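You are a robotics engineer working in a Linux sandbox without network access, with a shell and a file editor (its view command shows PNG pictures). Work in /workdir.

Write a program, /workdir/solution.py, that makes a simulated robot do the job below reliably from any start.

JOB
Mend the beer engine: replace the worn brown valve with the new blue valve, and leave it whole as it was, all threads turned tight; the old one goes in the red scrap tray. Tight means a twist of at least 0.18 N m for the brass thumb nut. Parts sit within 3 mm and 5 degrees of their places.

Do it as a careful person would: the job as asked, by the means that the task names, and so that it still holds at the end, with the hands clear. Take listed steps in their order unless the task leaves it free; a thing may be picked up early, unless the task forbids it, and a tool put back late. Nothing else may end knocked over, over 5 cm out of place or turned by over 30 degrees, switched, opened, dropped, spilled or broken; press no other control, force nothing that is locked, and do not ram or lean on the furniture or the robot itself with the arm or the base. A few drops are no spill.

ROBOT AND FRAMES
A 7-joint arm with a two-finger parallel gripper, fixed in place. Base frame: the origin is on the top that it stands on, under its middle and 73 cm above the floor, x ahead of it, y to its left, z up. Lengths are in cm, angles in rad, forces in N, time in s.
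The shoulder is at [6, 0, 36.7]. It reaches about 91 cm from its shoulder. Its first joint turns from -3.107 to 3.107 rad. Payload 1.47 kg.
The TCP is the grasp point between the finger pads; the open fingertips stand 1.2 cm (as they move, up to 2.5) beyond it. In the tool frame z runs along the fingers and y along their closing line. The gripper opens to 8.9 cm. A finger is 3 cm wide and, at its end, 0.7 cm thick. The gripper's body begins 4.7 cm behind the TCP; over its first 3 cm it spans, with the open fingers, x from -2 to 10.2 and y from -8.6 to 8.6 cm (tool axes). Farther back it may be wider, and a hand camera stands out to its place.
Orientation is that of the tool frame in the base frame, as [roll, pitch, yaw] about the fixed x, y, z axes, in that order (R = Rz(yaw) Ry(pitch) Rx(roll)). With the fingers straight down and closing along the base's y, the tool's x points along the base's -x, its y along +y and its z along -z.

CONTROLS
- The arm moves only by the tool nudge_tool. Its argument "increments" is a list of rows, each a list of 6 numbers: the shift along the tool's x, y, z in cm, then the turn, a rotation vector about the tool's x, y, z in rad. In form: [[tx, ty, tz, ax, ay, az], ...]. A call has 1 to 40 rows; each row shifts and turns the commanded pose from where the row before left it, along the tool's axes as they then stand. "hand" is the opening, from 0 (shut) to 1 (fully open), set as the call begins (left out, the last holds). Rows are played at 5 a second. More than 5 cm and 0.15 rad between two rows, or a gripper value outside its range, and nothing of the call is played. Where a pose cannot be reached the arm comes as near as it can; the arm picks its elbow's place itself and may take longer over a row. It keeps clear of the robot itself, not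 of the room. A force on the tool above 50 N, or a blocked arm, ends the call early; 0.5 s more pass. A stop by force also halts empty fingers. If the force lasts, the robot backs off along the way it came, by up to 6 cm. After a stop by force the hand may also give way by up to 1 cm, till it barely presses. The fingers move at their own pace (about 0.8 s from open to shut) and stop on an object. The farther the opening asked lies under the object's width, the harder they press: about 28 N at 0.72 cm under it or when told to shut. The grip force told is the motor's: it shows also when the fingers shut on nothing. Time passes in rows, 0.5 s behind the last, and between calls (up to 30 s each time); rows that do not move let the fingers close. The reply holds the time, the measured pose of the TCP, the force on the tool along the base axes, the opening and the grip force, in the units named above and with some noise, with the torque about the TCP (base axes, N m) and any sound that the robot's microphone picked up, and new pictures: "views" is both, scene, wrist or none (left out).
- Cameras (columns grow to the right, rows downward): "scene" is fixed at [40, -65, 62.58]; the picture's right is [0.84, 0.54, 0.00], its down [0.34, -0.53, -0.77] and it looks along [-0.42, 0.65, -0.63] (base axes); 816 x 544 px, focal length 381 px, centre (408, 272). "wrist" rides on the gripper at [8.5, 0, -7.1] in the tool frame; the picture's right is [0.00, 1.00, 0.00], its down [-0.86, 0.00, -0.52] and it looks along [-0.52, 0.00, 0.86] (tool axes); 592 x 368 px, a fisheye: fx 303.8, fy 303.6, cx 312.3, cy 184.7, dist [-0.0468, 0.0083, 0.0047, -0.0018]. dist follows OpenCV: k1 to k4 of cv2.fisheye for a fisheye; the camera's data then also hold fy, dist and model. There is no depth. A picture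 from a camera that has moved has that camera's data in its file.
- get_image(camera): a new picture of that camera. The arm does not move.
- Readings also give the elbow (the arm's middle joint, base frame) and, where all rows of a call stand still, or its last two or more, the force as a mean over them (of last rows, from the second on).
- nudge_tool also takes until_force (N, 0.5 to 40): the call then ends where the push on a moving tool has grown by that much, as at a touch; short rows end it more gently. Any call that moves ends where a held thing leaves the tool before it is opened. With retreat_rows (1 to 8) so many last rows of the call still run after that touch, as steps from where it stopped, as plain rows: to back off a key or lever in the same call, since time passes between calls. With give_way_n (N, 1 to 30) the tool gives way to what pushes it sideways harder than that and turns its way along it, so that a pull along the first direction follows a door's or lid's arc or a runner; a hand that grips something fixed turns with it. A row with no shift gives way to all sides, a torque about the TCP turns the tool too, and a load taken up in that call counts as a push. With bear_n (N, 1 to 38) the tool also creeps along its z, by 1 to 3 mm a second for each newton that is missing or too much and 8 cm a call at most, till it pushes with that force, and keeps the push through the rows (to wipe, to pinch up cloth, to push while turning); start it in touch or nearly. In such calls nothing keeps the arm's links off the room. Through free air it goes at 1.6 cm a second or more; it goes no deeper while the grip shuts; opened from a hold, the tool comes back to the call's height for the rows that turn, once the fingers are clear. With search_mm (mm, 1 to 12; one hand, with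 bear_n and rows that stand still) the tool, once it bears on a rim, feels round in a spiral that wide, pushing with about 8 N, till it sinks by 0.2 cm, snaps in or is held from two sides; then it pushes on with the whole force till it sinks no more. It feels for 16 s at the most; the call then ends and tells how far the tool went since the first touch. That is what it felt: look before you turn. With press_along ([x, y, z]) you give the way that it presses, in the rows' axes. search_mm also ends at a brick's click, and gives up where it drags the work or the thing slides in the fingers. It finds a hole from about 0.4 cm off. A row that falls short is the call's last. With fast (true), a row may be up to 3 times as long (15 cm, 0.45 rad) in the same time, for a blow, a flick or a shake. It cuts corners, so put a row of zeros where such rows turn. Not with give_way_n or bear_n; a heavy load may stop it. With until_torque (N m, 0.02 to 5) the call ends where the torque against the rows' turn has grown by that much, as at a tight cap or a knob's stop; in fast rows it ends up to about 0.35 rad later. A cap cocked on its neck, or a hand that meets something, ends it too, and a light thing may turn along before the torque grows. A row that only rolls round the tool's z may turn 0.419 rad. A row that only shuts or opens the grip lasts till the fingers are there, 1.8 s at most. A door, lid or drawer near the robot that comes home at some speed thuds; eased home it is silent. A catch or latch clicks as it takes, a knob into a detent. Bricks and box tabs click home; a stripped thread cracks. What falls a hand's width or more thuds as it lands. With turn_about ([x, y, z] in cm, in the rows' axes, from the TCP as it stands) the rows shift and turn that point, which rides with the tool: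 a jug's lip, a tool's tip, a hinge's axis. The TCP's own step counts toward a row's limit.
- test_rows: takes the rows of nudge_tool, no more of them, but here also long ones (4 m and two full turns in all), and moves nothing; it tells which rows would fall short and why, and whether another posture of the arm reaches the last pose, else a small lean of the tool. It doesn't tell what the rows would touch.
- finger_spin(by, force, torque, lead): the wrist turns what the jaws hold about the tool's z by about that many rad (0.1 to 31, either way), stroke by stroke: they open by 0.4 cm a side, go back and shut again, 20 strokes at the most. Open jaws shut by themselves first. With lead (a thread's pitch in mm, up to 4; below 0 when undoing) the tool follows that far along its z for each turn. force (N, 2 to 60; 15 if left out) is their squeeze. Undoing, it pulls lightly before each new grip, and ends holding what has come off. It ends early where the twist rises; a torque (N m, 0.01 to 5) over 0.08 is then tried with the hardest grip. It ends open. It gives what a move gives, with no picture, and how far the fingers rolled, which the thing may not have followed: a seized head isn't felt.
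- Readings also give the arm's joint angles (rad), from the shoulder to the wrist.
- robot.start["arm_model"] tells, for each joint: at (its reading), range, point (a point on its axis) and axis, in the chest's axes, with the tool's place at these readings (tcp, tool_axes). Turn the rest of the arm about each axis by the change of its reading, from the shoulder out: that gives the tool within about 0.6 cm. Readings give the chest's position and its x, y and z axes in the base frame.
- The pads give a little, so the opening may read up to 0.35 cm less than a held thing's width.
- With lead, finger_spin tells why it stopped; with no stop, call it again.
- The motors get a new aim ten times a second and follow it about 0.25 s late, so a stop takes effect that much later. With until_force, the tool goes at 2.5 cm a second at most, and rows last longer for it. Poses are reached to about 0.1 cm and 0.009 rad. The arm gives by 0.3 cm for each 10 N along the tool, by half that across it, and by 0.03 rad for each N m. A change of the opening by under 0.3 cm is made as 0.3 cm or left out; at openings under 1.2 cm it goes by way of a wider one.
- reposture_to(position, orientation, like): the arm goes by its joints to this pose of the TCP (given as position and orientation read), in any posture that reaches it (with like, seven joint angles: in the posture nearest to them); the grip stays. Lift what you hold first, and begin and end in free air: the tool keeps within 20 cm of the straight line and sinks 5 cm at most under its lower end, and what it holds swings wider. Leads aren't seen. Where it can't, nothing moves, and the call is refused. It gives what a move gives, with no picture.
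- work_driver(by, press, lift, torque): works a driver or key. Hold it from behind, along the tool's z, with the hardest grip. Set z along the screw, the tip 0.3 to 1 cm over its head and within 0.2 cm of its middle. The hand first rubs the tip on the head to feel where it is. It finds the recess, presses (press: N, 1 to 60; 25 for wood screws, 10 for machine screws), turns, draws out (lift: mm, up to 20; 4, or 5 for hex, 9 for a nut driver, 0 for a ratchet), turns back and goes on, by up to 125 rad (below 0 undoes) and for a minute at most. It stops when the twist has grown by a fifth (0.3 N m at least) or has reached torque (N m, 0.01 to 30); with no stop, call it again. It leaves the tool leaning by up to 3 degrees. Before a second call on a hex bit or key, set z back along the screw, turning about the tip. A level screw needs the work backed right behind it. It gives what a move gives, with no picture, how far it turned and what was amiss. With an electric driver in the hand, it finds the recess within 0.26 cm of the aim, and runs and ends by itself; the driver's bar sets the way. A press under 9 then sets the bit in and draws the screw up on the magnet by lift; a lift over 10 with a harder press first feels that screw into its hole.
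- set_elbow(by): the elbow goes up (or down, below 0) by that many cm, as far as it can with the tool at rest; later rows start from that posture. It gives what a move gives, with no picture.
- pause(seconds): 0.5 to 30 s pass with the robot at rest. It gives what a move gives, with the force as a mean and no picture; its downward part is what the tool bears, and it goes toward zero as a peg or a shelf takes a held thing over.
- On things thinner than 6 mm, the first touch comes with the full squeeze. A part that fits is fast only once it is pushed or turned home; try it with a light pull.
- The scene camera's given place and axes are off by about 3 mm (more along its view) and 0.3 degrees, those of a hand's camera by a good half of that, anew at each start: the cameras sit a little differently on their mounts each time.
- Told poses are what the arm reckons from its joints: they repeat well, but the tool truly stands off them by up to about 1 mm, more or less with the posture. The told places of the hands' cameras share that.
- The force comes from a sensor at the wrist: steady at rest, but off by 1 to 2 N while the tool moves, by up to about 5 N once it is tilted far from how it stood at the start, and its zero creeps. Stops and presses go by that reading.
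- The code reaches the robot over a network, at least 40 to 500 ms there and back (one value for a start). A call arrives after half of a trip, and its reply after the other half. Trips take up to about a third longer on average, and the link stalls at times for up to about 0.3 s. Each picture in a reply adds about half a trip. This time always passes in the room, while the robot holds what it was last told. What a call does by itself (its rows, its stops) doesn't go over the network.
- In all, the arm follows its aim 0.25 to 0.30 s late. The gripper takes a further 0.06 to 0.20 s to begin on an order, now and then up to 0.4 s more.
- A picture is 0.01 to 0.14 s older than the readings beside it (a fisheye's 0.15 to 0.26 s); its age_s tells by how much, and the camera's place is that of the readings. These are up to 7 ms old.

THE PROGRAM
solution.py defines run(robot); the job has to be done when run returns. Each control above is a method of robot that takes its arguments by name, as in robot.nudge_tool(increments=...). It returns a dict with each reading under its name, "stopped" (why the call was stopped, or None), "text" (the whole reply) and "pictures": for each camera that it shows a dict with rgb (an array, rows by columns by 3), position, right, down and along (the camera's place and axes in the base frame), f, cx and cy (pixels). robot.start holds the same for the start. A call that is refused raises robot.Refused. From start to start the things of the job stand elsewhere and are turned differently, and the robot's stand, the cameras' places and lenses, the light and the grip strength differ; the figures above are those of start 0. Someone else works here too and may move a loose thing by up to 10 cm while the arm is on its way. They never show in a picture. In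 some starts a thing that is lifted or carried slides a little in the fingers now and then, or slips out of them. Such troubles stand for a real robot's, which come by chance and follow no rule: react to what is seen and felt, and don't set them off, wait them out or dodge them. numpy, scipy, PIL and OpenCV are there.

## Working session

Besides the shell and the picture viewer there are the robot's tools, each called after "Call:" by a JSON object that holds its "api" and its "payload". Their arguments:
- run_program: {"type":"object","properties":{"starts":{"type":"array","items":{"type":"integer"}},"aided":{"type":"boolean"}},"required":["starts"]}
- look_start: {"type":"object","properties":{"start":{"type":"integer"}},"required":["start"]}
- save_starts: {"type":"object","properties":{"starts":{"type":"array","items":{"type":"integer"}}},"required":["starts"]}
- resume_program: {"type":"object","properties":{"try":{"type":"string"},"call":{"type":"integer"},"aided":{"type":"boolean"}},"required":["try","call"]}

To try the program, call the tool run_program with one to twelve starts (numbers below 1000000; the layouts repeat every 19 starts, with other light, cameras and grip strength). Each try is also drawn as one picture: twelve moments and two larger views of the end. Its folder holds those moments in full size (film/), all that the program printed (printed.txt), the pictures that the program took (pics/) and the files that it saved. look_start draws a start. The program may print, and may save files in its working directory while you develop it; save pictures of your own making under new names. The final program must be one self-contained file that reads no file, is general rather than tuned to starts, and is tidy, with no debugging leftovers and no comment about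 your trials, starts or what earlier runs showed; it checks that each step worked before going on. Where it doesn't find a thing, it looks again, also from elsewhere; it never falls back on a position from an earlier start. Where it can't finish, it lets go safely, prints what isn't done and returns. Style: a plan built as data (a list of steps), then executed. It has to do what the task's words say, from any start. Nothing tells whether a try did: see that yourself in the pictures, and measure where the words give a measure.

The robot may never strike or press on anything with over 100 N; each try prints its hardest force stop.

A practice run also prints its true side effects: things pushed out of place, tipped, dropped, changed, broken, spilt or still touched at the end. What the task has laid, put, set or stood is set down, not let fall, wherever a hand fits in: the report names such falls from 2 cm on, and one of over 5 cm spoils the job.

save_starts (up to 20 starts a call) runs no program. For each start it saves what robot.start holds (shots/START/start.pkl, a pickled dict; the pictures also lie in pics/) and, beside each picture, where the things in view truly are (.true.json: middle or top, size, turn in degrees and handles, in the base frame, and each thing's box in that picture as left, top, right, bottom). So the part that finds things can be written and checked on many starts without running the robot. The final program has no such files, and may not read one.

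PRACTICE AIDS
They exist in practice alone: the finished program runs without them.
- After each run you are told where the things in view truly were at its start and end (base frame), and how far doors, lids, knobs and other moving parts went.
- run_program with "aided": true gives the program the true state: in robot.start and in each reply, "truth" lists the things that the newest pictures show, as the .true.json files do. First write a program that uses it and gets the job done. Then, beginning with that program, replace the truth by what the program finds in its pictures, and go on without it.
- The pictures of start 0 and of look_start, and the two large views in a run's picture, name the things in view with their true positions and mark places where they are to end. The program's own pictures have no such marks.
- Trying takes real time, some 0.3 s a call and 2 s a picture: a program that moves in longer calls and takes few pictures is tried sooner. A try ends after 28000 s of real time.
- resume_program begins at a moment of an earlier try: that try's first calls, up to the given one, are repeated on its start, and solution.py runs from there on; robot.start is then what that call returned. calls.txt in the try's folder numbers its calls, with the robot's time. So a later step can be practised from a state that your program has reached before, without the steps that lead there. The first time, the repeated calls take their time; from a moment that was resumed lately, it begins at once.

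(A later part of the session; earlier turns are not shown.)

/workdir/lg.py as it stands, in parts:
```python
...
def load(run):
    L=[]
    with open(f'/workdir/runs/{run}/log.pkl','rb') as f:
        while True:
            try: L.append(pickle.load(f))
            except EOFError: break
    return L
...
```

```bash
cd /workdir && sed -n 681,1051p src/job.py
```

```text
        self.check_hold()
        if self.held_pose()[2] > pose[2] + 0.7:
            self.track_hold()
        foot = self.held_pose()
        note('down', thing.name, foot, free, arm.force, truth(thing.name, middle(thing.kind, foot)))  #D
        if free or foot[2] > pose[2] + (3.0 if hold.balked else 0.7) or apart(foot, pose) > 2.0:
            hold.balked = True
            self.bench.mark(pose)
            raise Trouble(f"the {thing.name} does not come to rest where it should")
        self.let_go(np.r_[foot[:2], pose[2], foot[3], pose[4:]])
        if hold.balked or hold.tip is None or abs(hold.tip) > 0.15:
            self.search(thing)

    def park(self):
        """Stands the held part on the bench; or lays it there, if the hand cannot turn it that far at one go."""
        hold = self.hold
        lean, tip = (hold.lean, None) if hold.tip is None else way_down(hold.kind, hold.lean, hold.tip)
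        self.set_down(self.choose_parking(hold.thing, lean) if tip == 0 else self.choose_laying(lean), lean)

    # ---- taking apart

    def unscrew(self, name):
        arm, nut = self.arm, self.things[name]
        if not self.at_home(nut):
            return
        self.reach_for(nut)
        if nut.pose[2] == NUT.home:
            self.homes[name] = nut.pose[:2].copy()
        for stroke in range(14):
            arm.roll(arm.swing_to(-STROKE), rest=2)
            if not self.grip(NUT):
                raise Trouble(f"the {name} cannot be gripped")
            if stroke == 0:
                arm.roll(0.6, step=0.1)
            lift = PITCH * STROKE / np.pi
            arm.roll(arm.swing_to(STROKE), lift)
            nut.pose[2] += lift
            note('stroke', stroke, arm.twist, arm.place, arm.width, truth(name, nut.pose))  #D
            if nut.pose[2] > NUT_RESTS - 0.05 and not self.thread_holds(nut):
                self.draw_out()
                return self.park()
            arm.jaws(NUT.opening)
        raise Trouble(f"the {name} does not come off")

    def thread_holds(self, nut):
        """Pulls lightly at the gripped nut. If it comes along, it is in the hand from then on."""
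        arm, aim, z = self.arm, self.arm.aim[2], self.arm.place[2]
        holds = not arm.to_height(aim + 0.5, 0.06, rest=2, until_force=5)
        note('tug', holds, arm.place[2] - z, arm.force)  #D
        if holds:
            arm.to_height(aim)
        else:
            nut.pose[2] = min(nut.pose[2], NUT_RESTS + 0.06) + arm.place[2] - z
            self.register(nut)
        return holds

    def remove(self, name):
        if self.at_home(self.things[name]):
            self.pick_up(self.things[name])
            self.park()

    def scrap(self, name):
        valve, tray = self.things[name], self.things["tray"]
        self.seek(tray, tray.pose, 14)
        if self.scrapped(valve):
            return
        self.fetch(valve)
        self.set_down(*self.choose_tray_spot())
        self.seek(tray, tray.pose, 14)
        if not self.scrapped(valve):
            valve.pose, valve.last = None, valve.pose
            raise Trouble(f"the {name} is not in the tray")

    # ---- putting together

    def fetch(self, thing):
        """Picks a part up with the tool upright, moving it to where that can be done first."""
        self.rebuilding = True
        for _ in range(3):
            self.pick_up(thing)
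            if abs(self.hold.lean) < 0.05:
                return
            self.park()
        raise Trouble(f"the {thing.name} cannot be taken upright")

    def bring_over(self, place, z, yaw):
        axes = tool_axes(yaw)
        self.expect(self.carry(self.tool_for(place, z + 1.5, axes), yaw), "the arm cannot get over the engine")
        self.arm.settle(self.arm.aim, axes, 0.06)
        self.track_hold()

    def enter(self, place, rim, through, yaw, force):
        """Lowers the held part from over `rim` until its foot is under `through`, trying all round where it catches."""
        arm, axes = self.arm, tool_axes(yaw)
        for probe in PROBES:
            above = self.tool_for(at_height(place, 0) + probe, rim + 0.25, axes)
            if arm.aim[2] > above[2] + 0.5:
                arm.line(at_height(above, arm.aim[2]))
                self.sink(above[2])
            arm.to_height(above[2])
            arm.settle(above, axes)
            miss = self.held_pose()[:2] - place[:2]  #D
            arm.to_height(self.tool_for(place, through - 0.25, axes)[2], 0.1, until_force=force)
            self.check_hold()
            note('enter', self.hold.thing.name, probe[:2], miss, self.held_pose(), arm.force, arm.reading['stopped'] is not None, truth(self.hold.thing.name, self.held_pose()))  #D
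            if self.held_pose()[2] >= through:
                self.track_hold()
            foot = self.held_pose()[2]
            if foot < through:
                return
            if foot < rim - 0.7:
                rim = foot + 0.1
        raise Trouble(f"the {self.hold.thing.name} does not go in")

    def seat(self, force):
        """Lowers the entered part until it stands, and checks that it is home."""
        arm, kind = self.arm, self.hold.thing.kind
        for _ in range(3):
            home = arm.place[2] - self.held_pose()[2] + kind.home
            if arm.aim[2] < home + 0.5 or arm.to_height(home + 0.4, 0.5, until_force=force):
                arm.to_height(home - 0.1 - 0.04 * force, 0.1, until_force=force)
            self.check_hold()
            note('seat', self.held_pose(), arm.force, truth(self.hold.thing.name, self.held_pose()))  #D
            if abs(self.held_pose()[2] - kind.home) > 0.15:
                self.track_hold()
            if self.held_pose()[2] < kind.home + 0.2:
                return
            force = min(2 * force, 35)
        raise Trouble(f"the {self.hold.thing.name} does not go home")

    def release_in_engine(self):
        self.arm.to_height(self.arm.place[2] + 0.02)
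        self.let_go(pose_at(self.held_pose(), self.hold.thing.kind.home, self.frame[3]))

    def inspect(self, thing):
        """Looks whether a part that was let go sits in the middle of the engine."""
        self.arm.follow([], 2)
        pose, score = locate(self.arm.look(), thing.kind, thing.pose, 0.6)
        note('seated', thing.name, pose - self.frame, score, truth(thing.name, pose))  #D
        if score > SEEN and apart(pose, self.frame) > 0.3:
            raise Trouble(f"the {thing.name} does not sit right")
        if score > SEEN:
            thing.pose = pose

    def fit_valve(self, name):
        arm, valve, yaw = self.arm, self.things[name], self.engine_yaw(NEW_VALVE)
        if self.at_home(valve):
            self.search(valve)
        if self.at_home(valve):
            self.travel(at_height(self.frame, 9.0), yaw)
            self.expect(self.sink(9.0), "the fingers cannot get to the valve")
            valve.pose = pose_at(self.frame, NEW_VALVE.home)
        else:
            self.fetch(valve)
            self.bring_over(self.frame, 2.9, yaw)
            self.enter(self.frame, 2.9, 2.7, yaw, 6)
            arm.to_height(arm.aim[2] - 2.2, 0.1, until_force=22)
            self.check_hold()
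            note('pushed', self.held_pose(), arm.force, arm.reading['stopped'] is not None, truth(name, self.held_pose()))  #D
            self.release_in_engine()
        self.press_home(valve)
        self.inspect(valve)
        self.jolted = False

    def press_home(self, valve):
        """Presses on the valve with the shut fingers, then feels how high it stands."""
        arm, top = self.arm, NEW_VALVE.home + NEW_VALVE.height + fingertips(0.0)
        arm.jaws(0.0)
        for force in (34, 40, 40):
            arm.to_height(top - 2.0, 0.1, until_force=force)
            arm.to_height(arm.place[2] + 0.7, rest=1)
            arm.to_height(top - 0.6, 0.05, until_force=3)
            proud = arm.place[2] - top
            note('pressed', force, proud, arm.force, truth(valve.name, valve.pose))  #D
            self.rise(top + 1.5)
            if abs(proud) < 0.2:
                return arm.jaws(NEW_VALVE.opening)
        raise Trouble(f"the {valve.name} does not go home")

    def fit_barrel(self, name):
        if self.jolted and not self.at_home(self.things[name]):
            self.fit_valve("new valve")
        self.fetch(self.things[name])
        self.bring_over(self.frame, 4.4, self.frame[3])
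        self.enter(self.frame, 2.9, 2.42, self.frame[3], 6)
        self.seat(4)
        self.release_in_engine()
        self.inspect(self.things[name])

    def fit_piston(self, name):
        barrel = self.things["barrel"].pose
        self.fetch(self.things[name])
        self.bring_over(barrel, PLATE.home, self.frame[3])
        self.enter(barrel, PLATE.home, PLATE.home - 0.8, self.frame[3], 3)
        self.seat(5)
        self.release_in_engine()
        self.inspect(self.things[name])

    def fit_plate(self, name):
        piston, top = self.things["piston"].pose, PISTON.home + PISTON.height
        self.fetch(self.things[name])
        self.bring_over(piston, top, self.frame[3])
        self.enter(piston, top, top - 0.8, self.frame[3], 4)
        self.enter(self.frame, ROD_TOP, PLATE.home + 0.6, self.frame[3], 4)
        self.seat(6)
        self.release_in_engine()
        self.inspect(self.things[name])

    def run_on(self, name):
        """Sets a nut on its rod and turns it down to just short of the plate, which it would tilt on its own."""
        arm, nut, rod = self.arm, self.things[name], self.homes[name]
        if self.at_home(nut) and nut.pose[2] <= NUT_RESTS:
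            self.reach_for(nut)
            self.regrip(nut)
        else:
            yaw = outward(rod) + STROKE
            self.fetch(nut)
            self.bring_over(rod, ROD_TOP, yaw)
            self.enter(rod, ROD_TOP, NUT_RESTS + 0.4, yaw, 4)
            arm.to_height(self.tool_for(rod, NUT_RESTS - 0.4, arm.aim_axes)[2], 0.06, until_force=3)
            self.check_hold()
            note('rests', self.held_pose(), arm.force, truth(name, self.held_pose()))  #D
            nut.pose, self.hold = pose_at(rod, NUT_RESTS), None
        for stroke in range(8):
            if stroke:
                self.regrip(nut)
            angle = arm.swing_to(-STROKE)
            drop = -angle * PITCH / (2 * np.pi)
            nut.pose[2] -= drop
            turned = arm.roll(angle, -drop, 0.3, until_torque=0.12)
            note('on', stroke, turned, arm.force, arm.twist, arm.place, truth(name, nut.pose))  #D
            if stroke == 2 and not self.thread_holds(nut):
                raise Trouble(f"the {name} does not take the thread")
            if not turned or nut.pose[2] < NUT.home + 0.05:
                break
        arm.jaws(NUT.opening)
        nut.pose[2] = NUT.home
        self.rise(NUT_TOP + 4.5)

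    def wind_back(self, nut):
        """Opens the fingers round a nut and turns them to where a stroke begins."""
        arm = self.arm
        arm.jaws(NUT.opening)
        arm.roll(arm.swing_to(STROKE))
        arm.settle(grip_place(NUT, nut.pose, 0.0, 0.0), within=0.06)

    def regrip(self, nut):
        self.wind_back(nut)
        if not self.grip(NUT):
            raise Trouble(f"the {nut.name} cannot be gripped")

    def twist_at_rest(self):
        readings = []
        for _ in range(5):
            self.arm.follow([], 1)
            readings.append(self.arm.twist)
        return float(np.mean(readings))

    def tighten(self, name):
        """Turns a nut on in small steps until it has withstood the wanted twist in five of them."""
        arm, nut, twists = self.arm, self.things[name], [0.0] * 5
        self.reach_for(nut)
        for _ in range(3):
            self.wind_back(nut)
            slack = self.twist_at_rest()
            arm.jaws(0.0)
            arm.roll(-1.5 * STROKE, step=0.08, until_torque=0.12)
            while arm.swing_to(-STROKE) < 0 and twists[-5] < TIGHT:
                arm.roll(-0.04, rest=1)
                twists = sorted(twists + [arm.twist - slack])
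                note('tight', arm.twist - slack, bearing(arm.axes[:, 0]), arm.width, truth(name, nut.pose))  #D
            if twists[-5] > TIGHT - 0.04:
                break
        arm.jaws(NUT.opening)
        self.rise(NUT_TOP + 4.5)
        note('firm', name, twists[-5], len(twists))  #D
        if twists[-5] < TIGHT - 0.07:
            raise Trouble(f"the {name} does not come tight")

    def withdraw(self):
        self.rise(28.0)

    # ---- mishaps

    def free_hand(self):
        """Puts down what is held, or lets go of what is gripped."""
        self.check_hold()
        if self.hold:
            self.draw_out()
            self.park()
        elif self.arm.reading["grasp_force"] > 5:
            self.arm.jaws(self.arm.width + 1.0)

    def put_in_order(self):
        """Frees the hand, finds what is lost, and stands on the bench whatever has fallen over or onto the engine."""
        self.free_hand()
        for thing in sorted(self.things.values(), key=lambda each: each.kind is not TRAY):
            if thing.pose is None and thing.kind is TRAY:
                self.seek(thing, thing.last, 25)
            elif thing.pose is None:
                self.search(thing)
            for passes_left in range(5, -1, -1):
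                if self.on_bench(thing) or self.at_home(thing) or self.scrapped(thing):
                    break
                if not passes_left:
                    raise Trouble(f"the {thing.name} cannot be stood up")
                self.pick_up(thing)
                self.park()

    def do(self, action, *names):
        """Carries out a step of the plan; after a mishap puts things in order and takes the step up again."""
        for tries_left in range(4, -1, -1):
            try:
                self.put_in_order()
                return getattr(self, action)(*names)
            except Trouble as trouble:
                note('TROUBLE', trouble); self.arm.look(); self.robot.get_image(camera='scene')  #D
                if not tries_left:
                    raise
                print(f"Trying again: {trouble}.")

    def lower_load(self):
        """Lets go of what is still held, on whatever lies under it."""
        if self.hold and not self.sink(-1.0) and self.arm.reading["stopped"]:
            self.let_go(self.held_pose())

    def give_up(self):
        for action in (self.free_hand, self.lower_load, self.withdraw):
            with suppress(Trouble, self.robot.Refused):
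                action()


PLAN = [
    ("find_engine",),
    ("measure_engine",),
    ("survey_bench",),
    ("unscrew", "near nut"),
    ("unscrew", "far nut"),
    ("remove", "top plate"),
    ("remove", "piston"),
    ("remove", "barrel"),
    ("scrap", "old valve"),
    ("fit_valve", "new valve"),
    ("fit_barrel", "barrel"),
    ("fit_piston", "piston"),
    ("fit_plate", "top plate"),
    ("run_on", "far nut"),
    ("run_on", "near nut"),
    ("tighten", "near nut"),
    ("tighten", "far nut"),
    ("tighten", "near nut"),
    ("withdraw",),
]


def run(robot):
    robot = Logged(robot)  #D
    job = Job(robot)
    first = load_state(job)  #D
    for index, step in enumerate(PLAN):
        if index < first: continue  #D
        save_state(job, index)  #D
        note('==', index, *step)  #D
        try:
            job.do(*step)
        except (Trouble, robot.Refused) as trouble:
            note('GIVE UP', trouble)  #D
            job.give_up()
            print(f"Stopped: {trouble}. Not done:", "; ".join(" ".join(step) for step in PLAN[index:]))
            return
    print("The beer engine is mended.")
```

```bash
cd /workdir && ls runs | tail -14; cat sub.py lg.py rep.py; python3 rep.py 032 'TROUBLE|GIVE|!!' | cut -c1-200 | head -80
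```

```text
031_start8
031_start9
032_start1
032_start10
032_start11
032_start12
032_start13
032_start14
032_start15
032_start2
032_start3
032_start5
032_start6
032_start9
def sub(f,a,b):
    f='/workdir/src/'+f+'.py'; s=open(f).read(); assert s.count(a)==1,(f,s.count(a),a); open(f,'w').write(s.replace(a,b))
def between(f,a,b,new):
    "replace from the start of a up to (not including) b"
    f='/workdir/src/'+f+'.py'; s=open(f).read(); assert s.count(a)==1,(f,s.count(a),a); i=s.index(a); j=s.index(b,i+len(a)) if b else len(s); open(f,'w').write(s[:i]+new+s[j:])
import sys,pickle,numpy as np
def load(run):
    L=[]
    with open(f'/workdir/runs/{run}/log.pkl','rb') as f:
        while True:
            try: L.append(pickle.load(f))
            except EOFError: break
    return L
if __name__=='__main__':
    L=load(sys.argv[1]); a,b=int(sys.argv[2]),int(sys.argv[3]); nm=sys.argv[4] if len(sys.argv)>4 else None
    for d in L:
        if a<=d['n']<=b:
            name,k=d['call']; inc=np.array(k.get('increments',[[0]*6]))
            o={x:(round(y,2) if isinstance(y,float) else y) for x,y in k.items() if x!='increments'}
            print(d['n'],name[:5],len(inc),np.round(inc.sum(0),2).tolist(),o,'->',d.get('clock'),d.get('position'),np.round(d.get('orientation',[0]),3).tolist(),'F',d.get('wrist_force'),d.get('mean force',''),'T',d.get('ft_torque'),'w',d.get('width'),d.get('grasp_force'),(d.get('stopped') or '')[:60])
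            if nm=='text': print(d['text'])
            elif nm: print('    ',[(t['centre'],t.get('tilt')) for t in d.get('truth',[]) if nm in t['name']])
import sys,glob,re
# rep.py RUN pattern
for d in sorted(glob.glob(f'/workdir/runs/{sys.argv[1]}_start*'),key=lambda d:int(d.split('start')[-1])):
    try: L=open(d+'/log.txt').read().splitlines()
    except FileNotFoundError: continue
    out=[l[:int(sys.argv[3]) if len(sys.argv)>3 else 150] for l in L if re.search(sys.argv[2],l)]
    if out: print('--',d.split('start')[-1]); print('\n'.join(out))
-- 1
198 355s TROUBLE the top plate slipped out of the fingers
412 677s TROUBLE the barrel slipped out of the fingers
523 855s !! out of reach, approached as far as the arm can: row 5 (row 5: joint 5, 6 at its end (1 is at the shoulder); short by 0.3 cm and 0.052 rad)
523 855s TROUBLE the arm cannot get across
-- 2
289 485s TROUBLE the old valve slipped out of the fingers
-- 3
190 372s TROUBLE the top plate slipped out of the fingers
496 897s TROUBLE the piston slipped out of the fingers
795 1447s !! stopped in row 19: the held thing left the tool; the commanded pose is now the measured one
796 1448s TROUBLE the near nut slipped out of the fingers
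-- 5
212 415s TROUBLE the piston slipped out of the fingers
538 997s TROUBLE the barrel slipped out of the fingers
619 1164s !! stopped in row 10: the held thing left the tool; the commanded pose is now the measured one
620 1166s TROUBLE the barrel slipped out of the fingers
879 1770s TROUBLE the barrel is not to be found
990 2029s TROUBLE there is no room to grip the barrel
992 2029s TROUBLE there is no room to grip the barrel
994 2029s GIVE UP there is no room to grip the barrel
-- 6
248 405s TROUBLE the barrel slipped out of the fingers
302 498s !! out of reach, approached as far as the arm can: row 9 (row 9: the arm is stretched; short by 0.4 cm and 0.122 rad)
302 498s TROUBLE the arm cannot get across
397 640s TROUBLE the new valve slipped out of the fingers
-- 9
163 346s TROUBLE the far nut slipped out of the fingers
242 485s TROUBLE the piston slipped out of the fingers
-- 10
272 440s TROUBLE the old valve slipped out of the fingers
414 650s TROUBLE the piston slipped out of the fingers
559 878s TROUBLE the piston cannot be gripped
688 1073s TROUBLE the piston cannot be gripped
808 1260s TROUBLE the piston cannot be gripped
920 1440s TROUBLE the piston cannot be gripped
922 1440s GIVE UP the piston cannot be gripped
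-- 11
178 350s TROUBLE the top plate slipped out of the fingers
225 437s TROUBLE the piston slipped out of the fingers
251 483s TROUBLE there is no room to grip the piston
253 483s TROUBLE there is no room to grip the piston
255 483s TROUBLE there is no room to grip the piston
257 483s TROUBLE there is no room to grip the piston
259 483s GIVE UP there is no room to grip the piston
-- 12
158 317s TROUBLE the far nut slipped out of the fingers
652 1144s TROUBLE the near nut slipped out of the fingers
-- 13
318 501s TROUBLE the new valve slipped out of the fingers
728 1119s !! heard: thud
731 1123s TROUBLE the near nut slipped out of the fingers
988 1572s TROUBLE the fingers cannot get round the near nut
1068 1710s TROUBLE there is no room to grip the near nut
1072 1710s TROUBLE there is no room to grip the near nut
1076 1710s TROUBLE there is no room to grip the near nut
1078 1710s GIVE UP there is no room to grip the near nut
-- 14
254 516s TROUBLE the barrel slipped out of the fingers
773 1524s TROUBLE the near nut slipped out of the fingers
-- 15
150 305s TROUBLE the far nut slipped out of the fingers
338 593s TROUBLE the new valve slipped out of the fingers
465 820s !! out of reach, approached as far as the arm can: row 20 (row 20: the arm is stretched; short by 0.1 cm and 0.122 rad)
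465 820s TROUBLE the arm cannot get across
500 877s !! out of reach, approached as far as the arm can: row 7 (row 7: the arm is stretched; short by 0.2 cm and 0.087 rad)
500 877s TROUBLE the arm cannot get across
656 1111s TROUBLE the piston does not go home
```

```bash
cd /workdir && python3 lg.py 032_start1 519 527 | cut -c1-260; echo; python3 lg.py 032_start6 298 305 | cut -c1-260; echo; python3 lg.py 032_start15 462 467 | cut -c1-260;  python3 lg.py 032_start15 497 502 | cut -c1-260; awk '$1>=620 && $1<=720' runs/032_start15/log.txt | cut -c1-220
```

```text
519 nudge 15 [0.92, 0.0, 1.43, 0.0, 0.0, 0.0] {'until_force': 2.5} -> 849.2 [26.54, 44.33, 6.55] [3.138, 0.572, -0.258] F [-0.1, 0.2, 0.2]  T [-0.02, 0.0, 0.0] w 5.45 16.8 stopped in row 7: the force on the tool changed by as much a
520 nudge 1 [0.0, 0.0, 0.0, 0.0, 0.0, 0.0] {'hand': 0.81} -> 850.4 [26.53, 44.34, 6.54] [3.138, 0.572, -0.258] F [-0.2, 0.3, -0.1] [-0.12, 0.21, -0.09] T [-0.04, 0.0, 0.01] w 7.15 0.0 
521 nudge 2 [-2.94, 0.0, -4.59, 0.0, 0.0, 0.0] {} -> 851.5 [26.56, 44.3, 11.99] [3.14, 0.57, -0.258] F [0.0, 0.1, -0.1]  T [-0.01, 0.02, -0.01] w 7.15 0.1 
522 nudge 5 [-8.1, 0.0, -12.62, 0.0, 0.0, 0.0] {} -> 853.1 [26.6, 44.36, 27.08] [3.14, 0.57, -0.26] F [0.1, -0.3, 0.0]  T [0.03, 0.02, -0.03] w 7.15 0.0 
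523 nudge 12 [3.11, -0.52, -0.96, -0.38, 0.57, -1.29] {'hand': 1.0} -> 854.8 [27.64, 44.93, 27.18] [-3.14, 0.356, 0.256] F [-0.1, -0.2, -0.5]  T [0.02, 0.01, -0.02] w 8.88 0.0 
524 get_i 1 [0, 0, 0, 0, 0, 0] {'camera': 'wrist'} -> None None [0] F None  T None w None None 
525 get_i 1 [0, 0, 0, 0, 0, 0] {'camera': 'scene'} -> None None [0] F None  T None w None None 
526 nudge 8 [2.3, 0.13, -0.29, -0.15, 0.36, -0.82] {'hand': 1.0} -> 857.3 [29.66, 46.23, 26.96] [-3.14, 0.002, 1.098] F [-0.2, 0.0, 0.0]  T [0.0, -0.03, -0.02] w 8.88 0.0 
527 nudge 3 [0.0, 0.0, 0.0, 0.0, 0.0, 0.0] {} -> 858.5 [29.68, 46.24, 26.97] [-3.14, 0.002, 1.096] F [-0.2, -0.1, 0.0] [-0.25, -0.04, -0.04] T [0.0, -0.03, -0.02] w 8.88 0.1 

298 nudge 15 [-1.52, 0.0, 0.77, 0.0, 0.0, 0.0] {'until_force': 2.5} -> 491.8 [43.23, -47.67, 6.2] [3.141, -1.096, -0.262] F [3.7, 0.7, 1.2]  T [-0.05, 0.39, -0.29] w 5.4 16.9 stopped in row 6: the force on the tool changed by as much a
299 nudge 1 [0.0, 0.0, 0.0, 0.0, 0.0, 0.0] {'hand': 0.81} -> 493.0 [43.23, -47.67, 6.19] [3.141, -1.096, -0.262] F [3.8, 0.6, 0.8] [3.85, 0.64, 0.97] T [-0.04, 0.38, -0.27] w 7.17 0.0 
300 nudge 2 [5.17, 0.0, -2.63, 0.0, 0.0, 0.0] {} -> 494.2 [43.17, -47.63, 11.96] [3.14, -1.098, -0.26] F [4.1, 0.6, 0.6]  T [-0.05, 0.36, -0.29] w 7.17 0.1 
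301 nudge 5 [13.37, 0.0, -6.8, 0.0, 0.0, 0.0] {} -> 495.8 [43.16, -47.65, 27.03] [3.142, -1.096, -0.262] F [3.9, 0.8, 0.8]  T [-0.05, 0.37, -0.32] w 7.17 0.1 
302 nudge 10 [1.93, -2.49, 1.51, -0.3, -1.1, 0.48] {'hand': 1.0} -> 498.3 [45.9, -46.99, 27.04] [-3.14, -0.253, -0.723] F [0.6, 0.5, 0.7]  T [-0.08, 0.12, -0.05] w 8.88 0.1 
303 get_i 1 [0, 0, 0, 0, 0, 0] {'camera': 'wrist'} -> None None [0] F None  T None w None None 
304 get_i 1 [0, 0, 0, 0, 0, 0] {'camera': 'scene'} -> None None [0] F None  T None w None None 
305 repos 1 [0, 0, 0, 0, 0, 0] {'position': [45.9, -46.99, 27.04], 'orientation': [-3.14, -0.2529999999999999, -0.7229999999999999], 'like': [-0.8668152097915424, 1.143, 0.0, 0.438, 0.0, -1.36, -0.1438152097915424]} -> 503.6 [45.85, -46.96, 26.97] [-3.14, -0.2

462 test_ 13 [4.36, 0.62, 6.27, 0.0, -0.65, 4.05] {} -> None None [0] F None  T None w None None 
463 nudge 3 [0.0, 0.0, -8.03, 0.0, 0.0, 0.0] {} -> 813.4 [-6.82, -61.74, 19.01] [3.142, 0.002, 0.326] F [-0.8, -0.2, -0.2]  T [0.04, -0.1, -0.01] w 8.87 0.1 
464 repos 1 [0, 0, 0, 0, 0, 0] {'position': [-6.8586730304426, -61.76887285906245, 19.001653650458596], 'orientation': [-3.141404996954327, -4.7239521613118285e-05, 0.3243850514409141], 'like': [-1.7760390008556537, 0.784, 0.0, 1.452, 0.0, 1.059, -2.1004240522
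465 nudge 32 [-0.44, 0.68, -0.08, 1.27, -0.65, 3.77] {'hand': 0.4} -> 820.0 [-7.73, -61.05, 18.95] [-3.14, 0.384, -2.08] F [-0.3, 0.0, 0.1]  T [0.0, -0.03, 0.01] w 3.57 0.0 
466 get_i 1 [0, 0, 0, 0, 0, 0] {'camera': 'wrist'} -> None None [0] F None  T None w None None 
467 get_i 1 [0, 0, 0, 0, 0, 0] {'camera': 'scene'} -> None None [0] F None  T None w None None 
497 nudge 1 [0.0, 0.0, 0.0, 0.0, 0.0, 0.0] {'hand': 0.4} -> 871.5 [-2.87, -62.17, 2.81] [3.137, -0.941, -1.042] F [-0.6, 0.0, 0.2] [-0.68, -0.05, 0.33] T [-0.01, -0.04, 0.02] w 3.65 0.1 
498 nudge 2 [2.92, 0.0, -2.09, 0.0, 0.0, 0.0] {} -> 872.7 [-2.77, -62.16, 6.41] [3.137, -0.941, -1.042] F [-0.5, -0.1, 0.1]  T [-0.01, -0.04, 0.01] w 3.65 0.0 
499 nudge 7 [16.75, 0.0, -11.99, 0.0, 0.0, 0.0] {} -> 874.8 [-2.76, -62.15, 26.96] [3.136, -0.939, -1.042] F [-0.6, 0.2, 0.0]  T [-0.03, -0.05, 0.0] w 3.65 0.0 
500 nudge 9 [0.3, -3.12, 0.37, -0.27, -0.95, 0.53] {'hand': 1.0} -> 877.0 [-0.52, -61.98, 27.04] [3.138, -0.281, -1.476] F [-0.5, 0.2, 0.2]  T [-0.01, -0.07, 0.01] w 8.84 0.1 
501 get_i 1 [0, 0, 0, 0, 0, 0] {'camera': 'wrist'} -> None None [0] F None  T None w None None 
502 get_i 1 [0, 0, 0, 0, 0, 0] {'camera': 'scene'} -> None None [0] F None  T None w None None 
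622 1068s see piston [16.33 -30.70 0.00 -1.56 0.00 0.00] 0.85 moved [-0.019 -0.06] T(-0.03 -0.10 z0.0 t0 y-90.0)
630 1078s see piston [16.33 -30.68 0.00 -1.56 0.00 0.00] 0.87 moved [0.008 0.012] T(-0.03 -0.12 z0.0 t0 y-90.0)
637 1085s hold piston [0.06 -0.00 10.00] -0.00 seen [0.03 -0.006 9.93] w 1.19 H[0.16 0.016 10.00]t0
637 1085s carry 18 [2.00 2.00 4.20 10.20 12.20 12.20]
641 1094s track piston slid [-0.03 -0.005 0.11] 0.79 H[0.10 0.08 9.98]t0
650 1106s enter piston [0.00 0.00] [-0.014 0.04] [5.67 -35.07 9.17 -1.57 0.002 0.005] [-0.30 0.30 -1.00] False T(0.03 -0.13 z9.3 t0 y-90.0)
651 1108s seat [5.70 -35.10 8.23 -1.57 0.000 0.005] [0.00 0.80 0.60] T(-0.00 -0.10 z8.3 t1 y-90.0)
652 1108s track piston slid [0.09 0.016 -0.07] 0.75 H[0.16 0.003 10.04]t1
653 1109s seat [5.71 -35.26 8.33 -1.57 0.002 0.005] [-0.20 0.70 0.50] T(-0.01 -0.04 z8.3 t1 y-90.0)
654 1109s track piston slid [-0.03 -0.02 0.03] 0.74 H[0.19 0.013 10.07]t1
655 1111s seat [5.68 -35.28 8.31 -1.57 0.002 0.005] [-0.10 0.40 -0.20] T(0.02 0.08 z8.4 t0 y-90.0)
656 1111s track piston slid [-0.06 -0.016 -0.07] 0.77 H[0.07 -0.016 9.95]t0
656 1111s TROUBLE the piston does not go home
659 1114s park piston [-2.80 10.50 0.00] 0.00 0 0.80
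659 1114s carry 16 [12.20 12.20 12.20 8.20 2.20 2.00]
664 1122s track piston slid [-0.07 -0.019 0.05] 0.83 H[0.14 -0.06 10.10]t0
666 1125s down piston [16.14 -32.22 0.03 -1.57 -0.000 0.006] False [-0.20 0.40 0.30] T(0.02 0.02 z0.0 t0 y-87.0)
668 1128s grip piston 0.00 -0.30 0.00
678 1138s see piston [16.17 -32.08 0.00 -1.57 0.00 0.00] 0.82 moved [0.03 0.14] T(0.03 -0.12 z0.0 t0 y-87.0)
686 1148s see piston [16.17 -32.07 0.00 -1.57 0.00 0.00] 0.88 moved [-0.001 0.012] T(0.03 -0.13 z0.0 t0 y-87.0)
693 1155s hold piston [0.004 0.00 10.02] -0.00 seen [-0.015 0.013 10.00] w 1.19 H[0.12 -0.015 10.02]t0
693 1155s carry 16 [2.00 2.20 8.20 12.20 12.20 12.20]
700 1166s track piston slid [0.02 -0.02 -0.03] 0.79 H[0.17 -0.04 10.01]t0
709 1179s enter piston [0.00 0.00] [-0.012 -0.07] [5.67 -35.05 9.07 -1.57 -0.005 0.000] [-0.20 0.60 -1.10] False T(0.03 -0.15 z9.1 t0 y-87.0)
710 1180s seat [5.72 -35.20 8.38 -1.57 -0.009 -0.002] [-0.10 0.70 0.20] T(-0.02 -0.10 z8.4 t0 y-87.0)
711 1180s track piston slid [-0.020 0.009 0.07] 0.79 H[0.10 0.016 10.00]t0
712 1182s seat [5.69 -35.19 8.37 -1.57 -0.012 -0.002] [-0.20 0.50 0.30] T(0.01 -0.11 z8.4 t0 y-87.0)
713 1182s track piston slid [0.004 0.002 0.06] 0.80 H[0.010 -0.014 9.99]t0
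715 1188s seat [5.68 -35.14 2.89 -1.57 -0.003 0.001] [-0.20 1.10 0.80] T(0.02 -0.06 z2.9 t0 y-87.0)
720 1193s seated piston [-0.03 -0.14 2.90 0.00 0.00 0.00] 0.75 T(0.00 -0.09 z2.9 t0 y-87.0)
720 1193s == 12 fit_plate top plate
720 1193s grip top plate 1.89 0.69 0.00
```

```bash
cd /workdir && python3 lg.py 032_start15 649 657 text | grep -v '^joint\|^elbow\|^chest' | cut -c1-300 | head -90; awk '$1>=560 && $1<=620' runs/032_start15/log.txt | cut -c1-220
```

```text
649 nudge 2 [-0.01, -0.09, 0.02, -0.0, 0.0, -0.0] {} -> 1102.5 [5.72, -35.0, 20.54] [3.137, 0.002, -1.574] F [-0.3, 0.4, -1.2]  T [-0.03, -0.05, 0.0] w 1.19 27.8 
clock: 1102.5
position: [5.72, -35.0, 20.54]
orientation: [3.137, 0.002, -1.574]
wrist_force: [-0.3, 0.4, -1.2]
ft_torque: [-0.03, -0.05, 0.0]
width: 1.19
grasp_force: 27.8
650 nudge 14 [0.0, 0.0, 1.3, 0.0, 0.0, 0.0] {'until_force': 3} -> 1106.1 [5.72, -35.03, 19.28] [3.137, 0.002, -1.574] F [-0.3, 0.3, -1.0]  T [-0.03, -0.04, 0.0] w 1.19 28.4 
clock: 1106.1
position: [5.72, -35.03, 19.28]
orientation: [3.137, 0.002, -1.574]
wrist_force: [-0.3, 0.3, -1.0]
ft_torque: [-0.03, -0.04, 0.0]
width: 1.19
grasp_force: 28.4
651 nudge 12 [0.0, 0.0, 5.85, 0.0, 0.0, 0.0] {'until_force': 5} -> 1107.5 [5.75, -35.04, 18.34] [3.137, 0.0, -1.574] F [0.0, 0.8, 0.6]  T [-0.07, -0.07, 0.01] w 1.19 28.1 stopped in row 4: the force on the tool changed by as much a
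clock: 1107.5
position: [5.75, -35.04, 18.34]
orientation: [3.137, 0.0, -1.574]
wrist_force: [0.0, 0.8, 0.6]
ft_torque: [-0.07, -0.07, 0.01]
width: 1.19
grasp_force: 28.1
stopped in row 4: the force on the tool changed by as much as was asked; the commanded pose now lies on the row's line, as far along as the tool got
652 get_i 1 [0, 0, 0, 0, 0, 0] {'camera': 'wrist'} -> None None [0] F None  T None w None None 
taken
653 nudge 11 [0.0, 0.0, 5.0, 0.0, 0.0, 0.0] {'until_force': 10} -> 1109.1 [5.76, -35.13, 18.37] [3.137, 0.002, -1.574] F [-0.2, 0.7, 0.5]  T [-0.01, -0.07, 0.01] w 1.19 27.9 stopped in row 3: the force on the tool changed by as much a
clock: 1109.1
position: [5.76, -35.13, 18.37]
orientation: [3.137, 0.002, -1.574]
wrist_force: [-0.2, 0.7, 0.5]
ft_torque: [-0.01, -0.07, 0.01]
width: 1.19
grasp_force: 27.9
stopped in row 3: the force on the tool changed by as much as was asked; the commanded pose now lies on the row's line, as far along as the tool got
654 get_i 1 [0, 0, 0, 0, 0, 0] {'camera': 'wrist'} -> None None [0] F None  T None w None None 
taken
655 nudge 11 [0.0, 0.0, 5.03, 0.0, 0.0, 0.0] {'until_force': 20} -> 1110.9 [5.73, -35.15, 18.35] [3.137, 0.002, -1.574] F [-0.1, 0.4, -0.2]  T [-0.05, -0.05, 0.0] w 1.19 27.6 stopped in row 4: the force on the tool changed by as much a
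clock: 1110.9
position: [5.73, -35.15, 18.35]
orientation: [3.137, 0.002, -1.574]
wrist_force: [-0.1, 0.4, -0.2]
ft_torque: [-0.05, -0.05, 0.0]
width: 1.19
grasp_force: 27.6
stopped in row 4: the force on the tool changed by as much as was asked; the commanded pose now lies on the row's line, as far along as the tool got
656 get_i 1 [0, 0, 0, 0, 0, 0] {'camera': 'wrist'} -> None None [0] F None  T None w None None 
taken
657 get_i 1 [0, 0, 0, 0, 0, 0] {'camera': 'wrist'} -> None None [0] F None  T None w None None 
taken
566 998s pressed 34 -0.09 [-0.60 0.60 0.80] T(-0.01 -0.01 z2.0 t0 y-109.0)
570 1002s seated new valve [-0.05 -0.005 2.00 0.00 0.00 0.00] 0.91 T(0.02 -0.12 z2.0 t0 y-109.0)
570 1002s == 10 fit_barrel barrel
570 1002s grip barrel 0.00 0.36 0.00
577 1012s see barrel [-5.49 -30.76 0.00 -1.57 0.00 0.00] 0.81 moved [0.011 0.04] T(-0.01 -0.04 z0.0 t0 y-90.0)
585 1022s see barrel [-5.47 -30.79 0.00 -1.57 0.00 0.00] 0.80 moved [0.016 -0.03] T(-0.03 -0.01 z0.0 t0 y-90.0)
592 1030s hold barrel [0.002 -0.00 6.81] -0.00 seen [0.06 -0.011 6.80] w 5.60 H[0.04 0.013 6.81]t0
592 1030s carry 16 [2.00 3.90 3.90 6.40 6.40 6.40]
597 1039s track barrel slid [-0.10 -0.014 1.96] 0.69 H[0.02 0.03 8.82]t0
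606 1050s enter barrel [0.00 0.00] [-0.015 0.009] [5.68 -34.98 2.23 -1.56 -0.002 -0.004] [-0.30 0.40 -0.10] False T(0.02 -0.12 z2.2 t0 y-90.0)
607 1052s seat [5.67 -35.02 2.22 -1.56 -0.002 -0.004] [-0.50 0.70 0.60] T(0.03 -0.08 z2.2 t0 y-90.0)
612 1056s seated barrel [-0.04 -0.10 2.20 0.00 0.00 0.00] 0.58 T(0.01 -0.03 z2.2 t0 y-90.0)
612 1056s == 11 fit_piston piston
612 1056s grip piston 0.00 -0.32 0.00
```

```bash
cd /workdir && grep -E '^[0-9]+ [0-9]+s seat \[' runs/0{24,27,30,31,32}_start*/log.txt | awk '{z=$6+0; if ((z>3.1 && z<10.1) || z>10.5) print}' | cut -c1-170; grep -E '^[0-9]+ [0-9]+s seat \[' runs/0{24,27,30,31,32}_start*/log.txt | wc -l; ls runs/032_start15/pics | sed -n 1,200p | tr '\n' ' ' | cut -c1-1500
```

```text
runs/024_start2/log.txt:456 678s seat [28.86 -20.73 11.39 -0.79 0.000 0.004] [0.10 0.00 -2.10] T(0.04 0.03 z11.4 t0 y-45.0)
runs/024_start6/log.txt:408 582s seat [28.77 -20.76 8.38 -0.79 -0.001 0.001] [0.10 0.10 0.60] T(0.03 -0.04 z8.4 t0 y-45.0)
runs/024_start6/log.txt:410 583s seat [28.82 -20.73 8.25 -0.79 -0.001 -0.000] [0.50 0.00 -1.10] T(0.08 -0.07 z8.3 t1 y-45.0)
runs/024_start6/log.txt:467 653s seat [28.68 -20.74 11.40 -0.78 -0.001 -0.003] [0.30 0.00 -2.00] T(0.12 -0.06 z11.3 t1 y-45.0)
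runs/024_start6/log.txt:469 654s seat [28.66 -20.73 11.05 -0.79 0.007 0.003] [0.20 0.40 -1.90] T(0.14 -0.07 z10.6 t5 y-45.0)
runs/024_start6/log.txt:472 659s seat [28.81 -20.89 10.04 -0.79 -0.001 -0.004] [0.20 0.30 -2.20] T(-0.11 0.09 z10.2 t0 y-45.0)
runs/027_start1/log.txt:425 628s seat [20.76 28.77 8.36 0.79 -0.000 -0.000] [-0.30 -0.20 -1.30] T(0.04 0.03 z8.3 t0 y45.0)
runs/027_start11/log.txt:427 690s seat [20.67 21.77 8.35 0.79 0.000 -0.003] [0.10 0.40 -1.40] T(0.13 0.13 z8.4 t0 y45.0)
runs/027_start7/log.txt:435 688s seat [35.02 5.69 8.25 -0.008 0.004 -0.005] [-0.70 -0.10 -1.40] T(0.08 -0.09 z8.3 t0 y-1.0)
runs/027_start8/log.txt:447 644s seat [24.13 25.17 8.32 0.79 -0.004 -0.004] [0.20 -0.30 0.70] T(0.07 0.13 z8.4 t0 y45.0)
runs/027_start8/log.txt:449 645s seat [24.12 25.27 8.25 0.79 0.000 0.000] [0.30 -0.10 -1.20] T(-0.02 0.03 z8.3 t1 y46.0)
runs/032_start13/log.txt:560 861s seat [20.75 28.76 8.18 0.78 -0.004 -0.001] [-0.30 0.00 -1.70] T(0.05 0.14 z8.3 t0 y45.0)
runs/032_start15/log.txt:651 1108s seat [5.70 -35.10 8.23 -1.57 0.000 0.005] [0.00 0.80 0.60] T(-0.00 -0.10 z8.3 t1 y-90.0)
runs/032_start15/log.txt:653 1109s seat [5.71 -35.26 8.33 -1.57 0.002 0.005] [-0.20 0.70 0.50] T(-0.01 -0.04 z8.3 t1 y-90.0)
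runs/032_start15/log.txt:655 1111s seat [5.68 -35.28 8.31 -1.57 0.002 0.005] [-0.10 0.40 -0.20] T(0.02 0.08 z8.4 t0 y-90.0)
runs/032_start15/log.txt:710 1180s seat [5.72 -35.20 8.38 -1.57 -0.009 -0.002] [-0.10 0.70 0.20] T(-0.02 -0.10 z8.4 t0 y-87.0)
runs/032_start15/log.txt:712 1182s seat [5.69 -35.19 8.37 -1.57 -0.012 -0.002] [-0.20 0.50 0.30] T(0.01 -0.11 z8.4 t0 y-87.0)
runs/032_start2/log.txt:561 948s seat [28.73 -20.68 8.38 -0.79 0.000 -0.000] [-0.40 0.00 -1.40] T(0.07 -0.12 z8.4 t0 y-45.0)
runs/032_start3/log.txt:626 1163s seat [24.27 -34.98 8.35 -1.57 -0.004 -0.001] [-0.50 0.90 -1.30] T(0.03 -0.12 z8.4 t0 y-143.0)
100
000_scene.json 000_scene.png 000_wrist.json 000_wrist.png 003_wrist.json 003_wrist.png 005_wrist.json 005_wrist.png 009_wrist.json 009_wrist.png 012_wrist.json 012_wrist.png 014_wrist.json 014_wrist.png 017_wrist.json 017_wrist.png 019_wrist.json 019_wrist.png 022_wrist.json 022_wrist.png 025_wrist.json 025_wrist.png 028_wrist.json 028_wrist.png 030_wrist.json 030_wrist.png 033_wrist.json 033_wrist.png 040_wrist.json 040_wrist.png 045_wrist.json 045_wrist.png 098_wrist.json 098_wrist.png 1006_wrist.json 1006_wrist.png 1010_wrist.json 1010_wrist.png 1047_wrist.json 1047_wrist.png 1051_wrist.json 1051_wrist.png 105_wrist.json 105_wrist.png 1107_wrist.json 1107_wrist.png 1115_wrist.json 1115_wrist.png 118_wrist.json 118_wrist.png 122_wrist.json 122_wrist.png 174_wrist.json 174_wrist.png 183_wrist.json 183_wrist.png 184_scene.json 184_scene.png 189_wrist.json 189_wrist.png 192_wrist.json 192_wrist.png 196_wrist.json 196_wrist.png 199_wrist.json 199_wrist.png 203_wrist.json 203_wrist.png 209_wrist.json 209_wrist.png 215_wrist.json 215_wrist.png 220_wrist.json 220_wrist.png 227_wrist.json 227_wrist.png 234_wrist.json 234_wrist.png 250_wrist.json 250_wrist.png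 258_wrist.json 258_wrist.png 265_wrist.json 265_wrist.png 272_wrist.json 272_wrist.png 287_wrist.json 287_wrist.png 291_wrist.json 291_wrist.png 298_wrist.json 298_wrist.png 305_wrist.json 305_wrist.png 313_wrist.json 313_wrist.png 323_wrist.json 323_wrist.png 328_wrist.json 328_wrist.png 335_wrist.json 335_wrist.png 342_wrist
```

```bash
cd /workdir && cat > t20.py <<'E'
import sys,glob,numpy as np
from lg import load
for r in sorted(glob.glob('runs/03[012]_start*')):
    try: L=load(r.split('/')[1])
    except Exception as e: continue
    spans=[];cur=None
    for d in L:
        if 'joint angles' not in d: continue
        q=d['joint angles']; o=d['orientation']
        f=abs(q[4])>1.2 and abs(o[1])<0.2
        if f: 
            cur=cur or [d['n'],d['n'],np.round(q,2).tolist()]; cur[1]=d['n']
        elif cur: spans.append(cur); cur=None
    if cur: spans.append(cur)
    if spans: print(r,spans)
E
python3 t20.py; python3 - <<'E'
import sys; sys.path.insert(0,'/workdir')
from lg import load
for r,a,b in (('032_start6',294,308),('032_start15',494,506),('032_start1',520,528)):
    for d in load(r):
        if a<=d['n']<=b and 'joint angles' in d: print(d['n'],d['call'][0],d['joint angles'],d['position'],d['orientation'])
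E
```

```text
runs/031_start4 [[157, 159, [0.47, 0.44, -0.39, 2.68, 1.27, 0.17, -0.12]]]
runs/031_start5 [[44, 45, [1.1, -1.05, -1.24, 3.08, -1.2, 1.07, -1.56]], [48, 48, [1.11, -1.06, -1.24, 3.08, -1.2, 1.09, -1.56]], [52, 53, [1.11, -1.07, -1.24, 3.08, -1.2, 1.1, -1.56]], [56, 57, [1.11, -1.08, -1.24, 3.08, -1.2, 1.1, -1.55]], [60, 61, [1.11, -1.09, -1.24, 3.08, -1.2, 1.12, -1.56]], [64, 65, [1.11, -1.1, -1.24, 3.07, -1.2, 1.13, -1.55]], [68, 69, [1.11, -1.11, -1.23, 3.08, -1.2, 1.13, -1.55]], [78, 78, [1.12, -1.12, -1.24, 3.07, -1.2, 1.15, -1.54]], [84, 90, [1.77, -0.53, -2.29, 2.71, -1.4, 0.39, 0.79]]]
runs/032_start1 [[514, 514, [1.13, 0.68, 0.13, 1.68, 2.88, -0.65, -2.46]], [526, 527, [0.77, 0.88, 0.73, 1.09, 2.59, -1.36, -2.82]]]
runs/032_start14 [[158, 160, [-0.17, 0.56, -0.68, 2.59, 1.29, 0.35, -0.2]]]
runs/032_start2 [[156, 158, [-0.49, 0.44, -0.39, 2.7, 1.37, 0.17, -1.43]]]
runs/032_start5 [[40, 41, [1.1, -1.06, -1.24, 3.08, -1.21, 1.08, -1.55]], [44, 45, [1.1, -1.07, -1.24, 3.08, -1.21, 1.09, -1.56]], [48, 49, [1.1, -1.08, -1.23, 3.08, -1.21, 1.1, -1.55]], [52, 53, [1.1, -1.09, -1.24, 3.08, -1.21, 1.11, -1.55]], [56, 57, [1.1, -1.1, -1.23, 3.08, -1.21, 1.12, -1.54]], [60, 61, [1.1, -1.1, -1.23, 3.08, -1.21, 1.12, -1.55]], [64, 65, [1.11, -1.12, -1.23, 3.08, -1.21, 1.14, -1.55]], [68, 71, [1.11, -1.12, -1.23, 3.08, -1.21, 1.14, -1.54]], [74, 74, [1.11, -1.13, -1.24, 3.07, -1.2, 1.15, -1.55]], [80, 86, [1.76, -0.53, -2.27, 2.71, -1.38, 0.4, 0.78]], [347, 348, [0.5, 0.5, -0.64, 1.64, -2.82, -1.11, 2.86]]]
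runs/032_start6 [[507, 508, [-2.76, -0.73, 1.36, 2.26, -2.36, -1.19, 2.27]]]
294 nudge_tool [-2.058, 1.517, 1.084, 1.595, -3.081, -0.204, 1.452] [43.1, -47.76, 9.7] [3.142, -1.098, -0.26]
295 nudge_tool [-2.053, 1.566, 1.075, 1.567, -3.081, -0.202, 1.412] [43.19, -47.67, 7.91] [-3.14, -1.096, -0.262]
296 nudge_tool [-2.053, 1.564, 1.075, 1.567, -3.079, -0.202, 1.412] [43.18, -47.68, 7.95] [3.141, -1.096, -0.262]
297 nudge_tool [-2.047, 1.607, 1.068, 1.538, -3.081, -0.206, 1.375] [43.17, -47.67, 6.44] [3.141, -1.096, -0.262]
298 nudge_tool [-2.046, 1.614, 1.065, 1.532, -3.074, -0.208, 1.365] [43.23, -47.67, 6.2] [3.141, -1.096, -0.262]
299 nudge_tool [-2.046, 1.614, 1.065, 1.532, -3.074, -0.208, 1.365] [43.23, -47.67, 6.19] [3.141, -1.096, -0.262]
300 nudge_tool [-2.068, 1.45, 1.077, 1.642, -2.969, -0.195, 1.391] [43.17, -47.63, 11.96] [3.14, -1.098, -0.26]
301 nudge_tool [-2.077, 1.002, 1.065, 1.756, -2.527, -0.319, 1.333] [43.16, -47.65, 27.03] [3.142, -1.096, -0.262]
302 nudge_tool [-0.806, 1.143, -0.475, 0.438, -2.639, -1.36, 2.855] [45.9, -46.99, 27.04] [-3.14, -0.253, -0.723]
305 reposture_to [-0.915, 0.372, 0.042, 1.805, 0.038, 0.714, -0.18] [45.85, -46.96, 26.97] [-3.14, -0.255, -0.724]
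306 nudge_tool [-0.855, 0.56, 0.002, 1.436, -0.002, 1.147, 0.0] [46.61, -46.76, 26.94] [3.14, 0.002, -0.855]
307 nudge_tool [-0.857, 0.559, 0.002, 1.438, -0.002, 1.145, 0.0] [46.62, -46.76, 26.96] [-3.141, 0.002, -0.853]
494 nudge_tool [-2.454, 1.274, 0.476, 1.592, -1.634, -0.447, 0.38] [-2.78, -62.1, 4.8] [3.137, -0.941, -1.042]
495 nudge_tool [-2.459, 1.323, 0.487, 1.555, -1.649, -0.438, 0.367] [-2.88, -62.2, 3.37] [3.137, -0.941, -1.042]
496 nudge_tool [-2.454, 1.337, 0.482, 1.543, -1.648, -0.442, 0.361] [-2.86, -62.17, 2.81] [3.137, -0.941, -1.042]
497 nudge_tool [-2.454, 1.337, 0.482, 1.543, -1.648, -0.442, 0.361] [-2.87, -62.17, 2.81] [3.137, -0.941, -1.042]
498 nudge_tool [-2.456, 1.229, 0.478, 1.614, -1.651, -0.449, 0.421] [-2.77, -62.16, 6.41] [3.137, -0.941, -1.042]
499 nudge_tool [-2.269, 0.703, 0.267, 1.606, -1.97, -0.672, 1.182] [-2.76, -62.15, 26.96] [3.136, -0.939, -1.042]
500 nudge_tool [-1.614, 1.155, -0.546, 0.426, -2.55, -1.351, 2.78] [-0.52, -61.98, 27.04] [3.138, -0.281, -1.476]
503 reposture_to [-1.883, 0.387, 0.216, 1.801, -0.038, 0.684, -0.192] [-0.52, -61.94, 27.06] [3.138, -0.281, -1.475]
504 nudge_tool [-1.77, 0.564, 0.145, 1.435, -0.091, 1.15, 0.052] [0.26, -61.71, 27.04] [3.136, 0.0, -1.663]
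505 nudge_tool [-1.768, 0.562, 0.145, 1.438, -0.089, 1.148, 0.052] [0.35, -61.71, 27.01] [3.136, 0.0, -1.66]
520 nudge_tool [0.475, 1.408, 0.941, 1.089, 2.681, -1.148, -1.761] [26.53, 44.34, 6.54] [3.138, 0.572, -0.258]
521 nudge_tool [0.44, 1.304, 0.988, 1.157, 2.704, -1.194, -1.707] [26.56, 44.3, 11.99] [3.14, 0.57, -0.258]
522 nudge_tool [0.431, 1.101, 1.126, 1.098, 2.77, -1.422, -1.59] [26.6, 44.36, 27.08] [3.14, 0.57, -0.26]
523 nudge_tool [0.888, 1.077, 0.421, 0.686, 3.047, -1.651, -2.253] [27.64, 44.93, 27.18] [-3.14, 0.356, 0.256]
526 nudge_tool [0.768, 0.876, 0.73, 1.091, 2.592, -1.358, -2.822] [29.66, 46.23, 26.96] [-3.14, 0.002, 1.098]
527 nudge_tool [0.77, 0.876, 0.728, 1.089, 2.594, -1.358, -2.82] [29.68, 46.24, 26.97] [-3.14, 0.002, 1.096]
```

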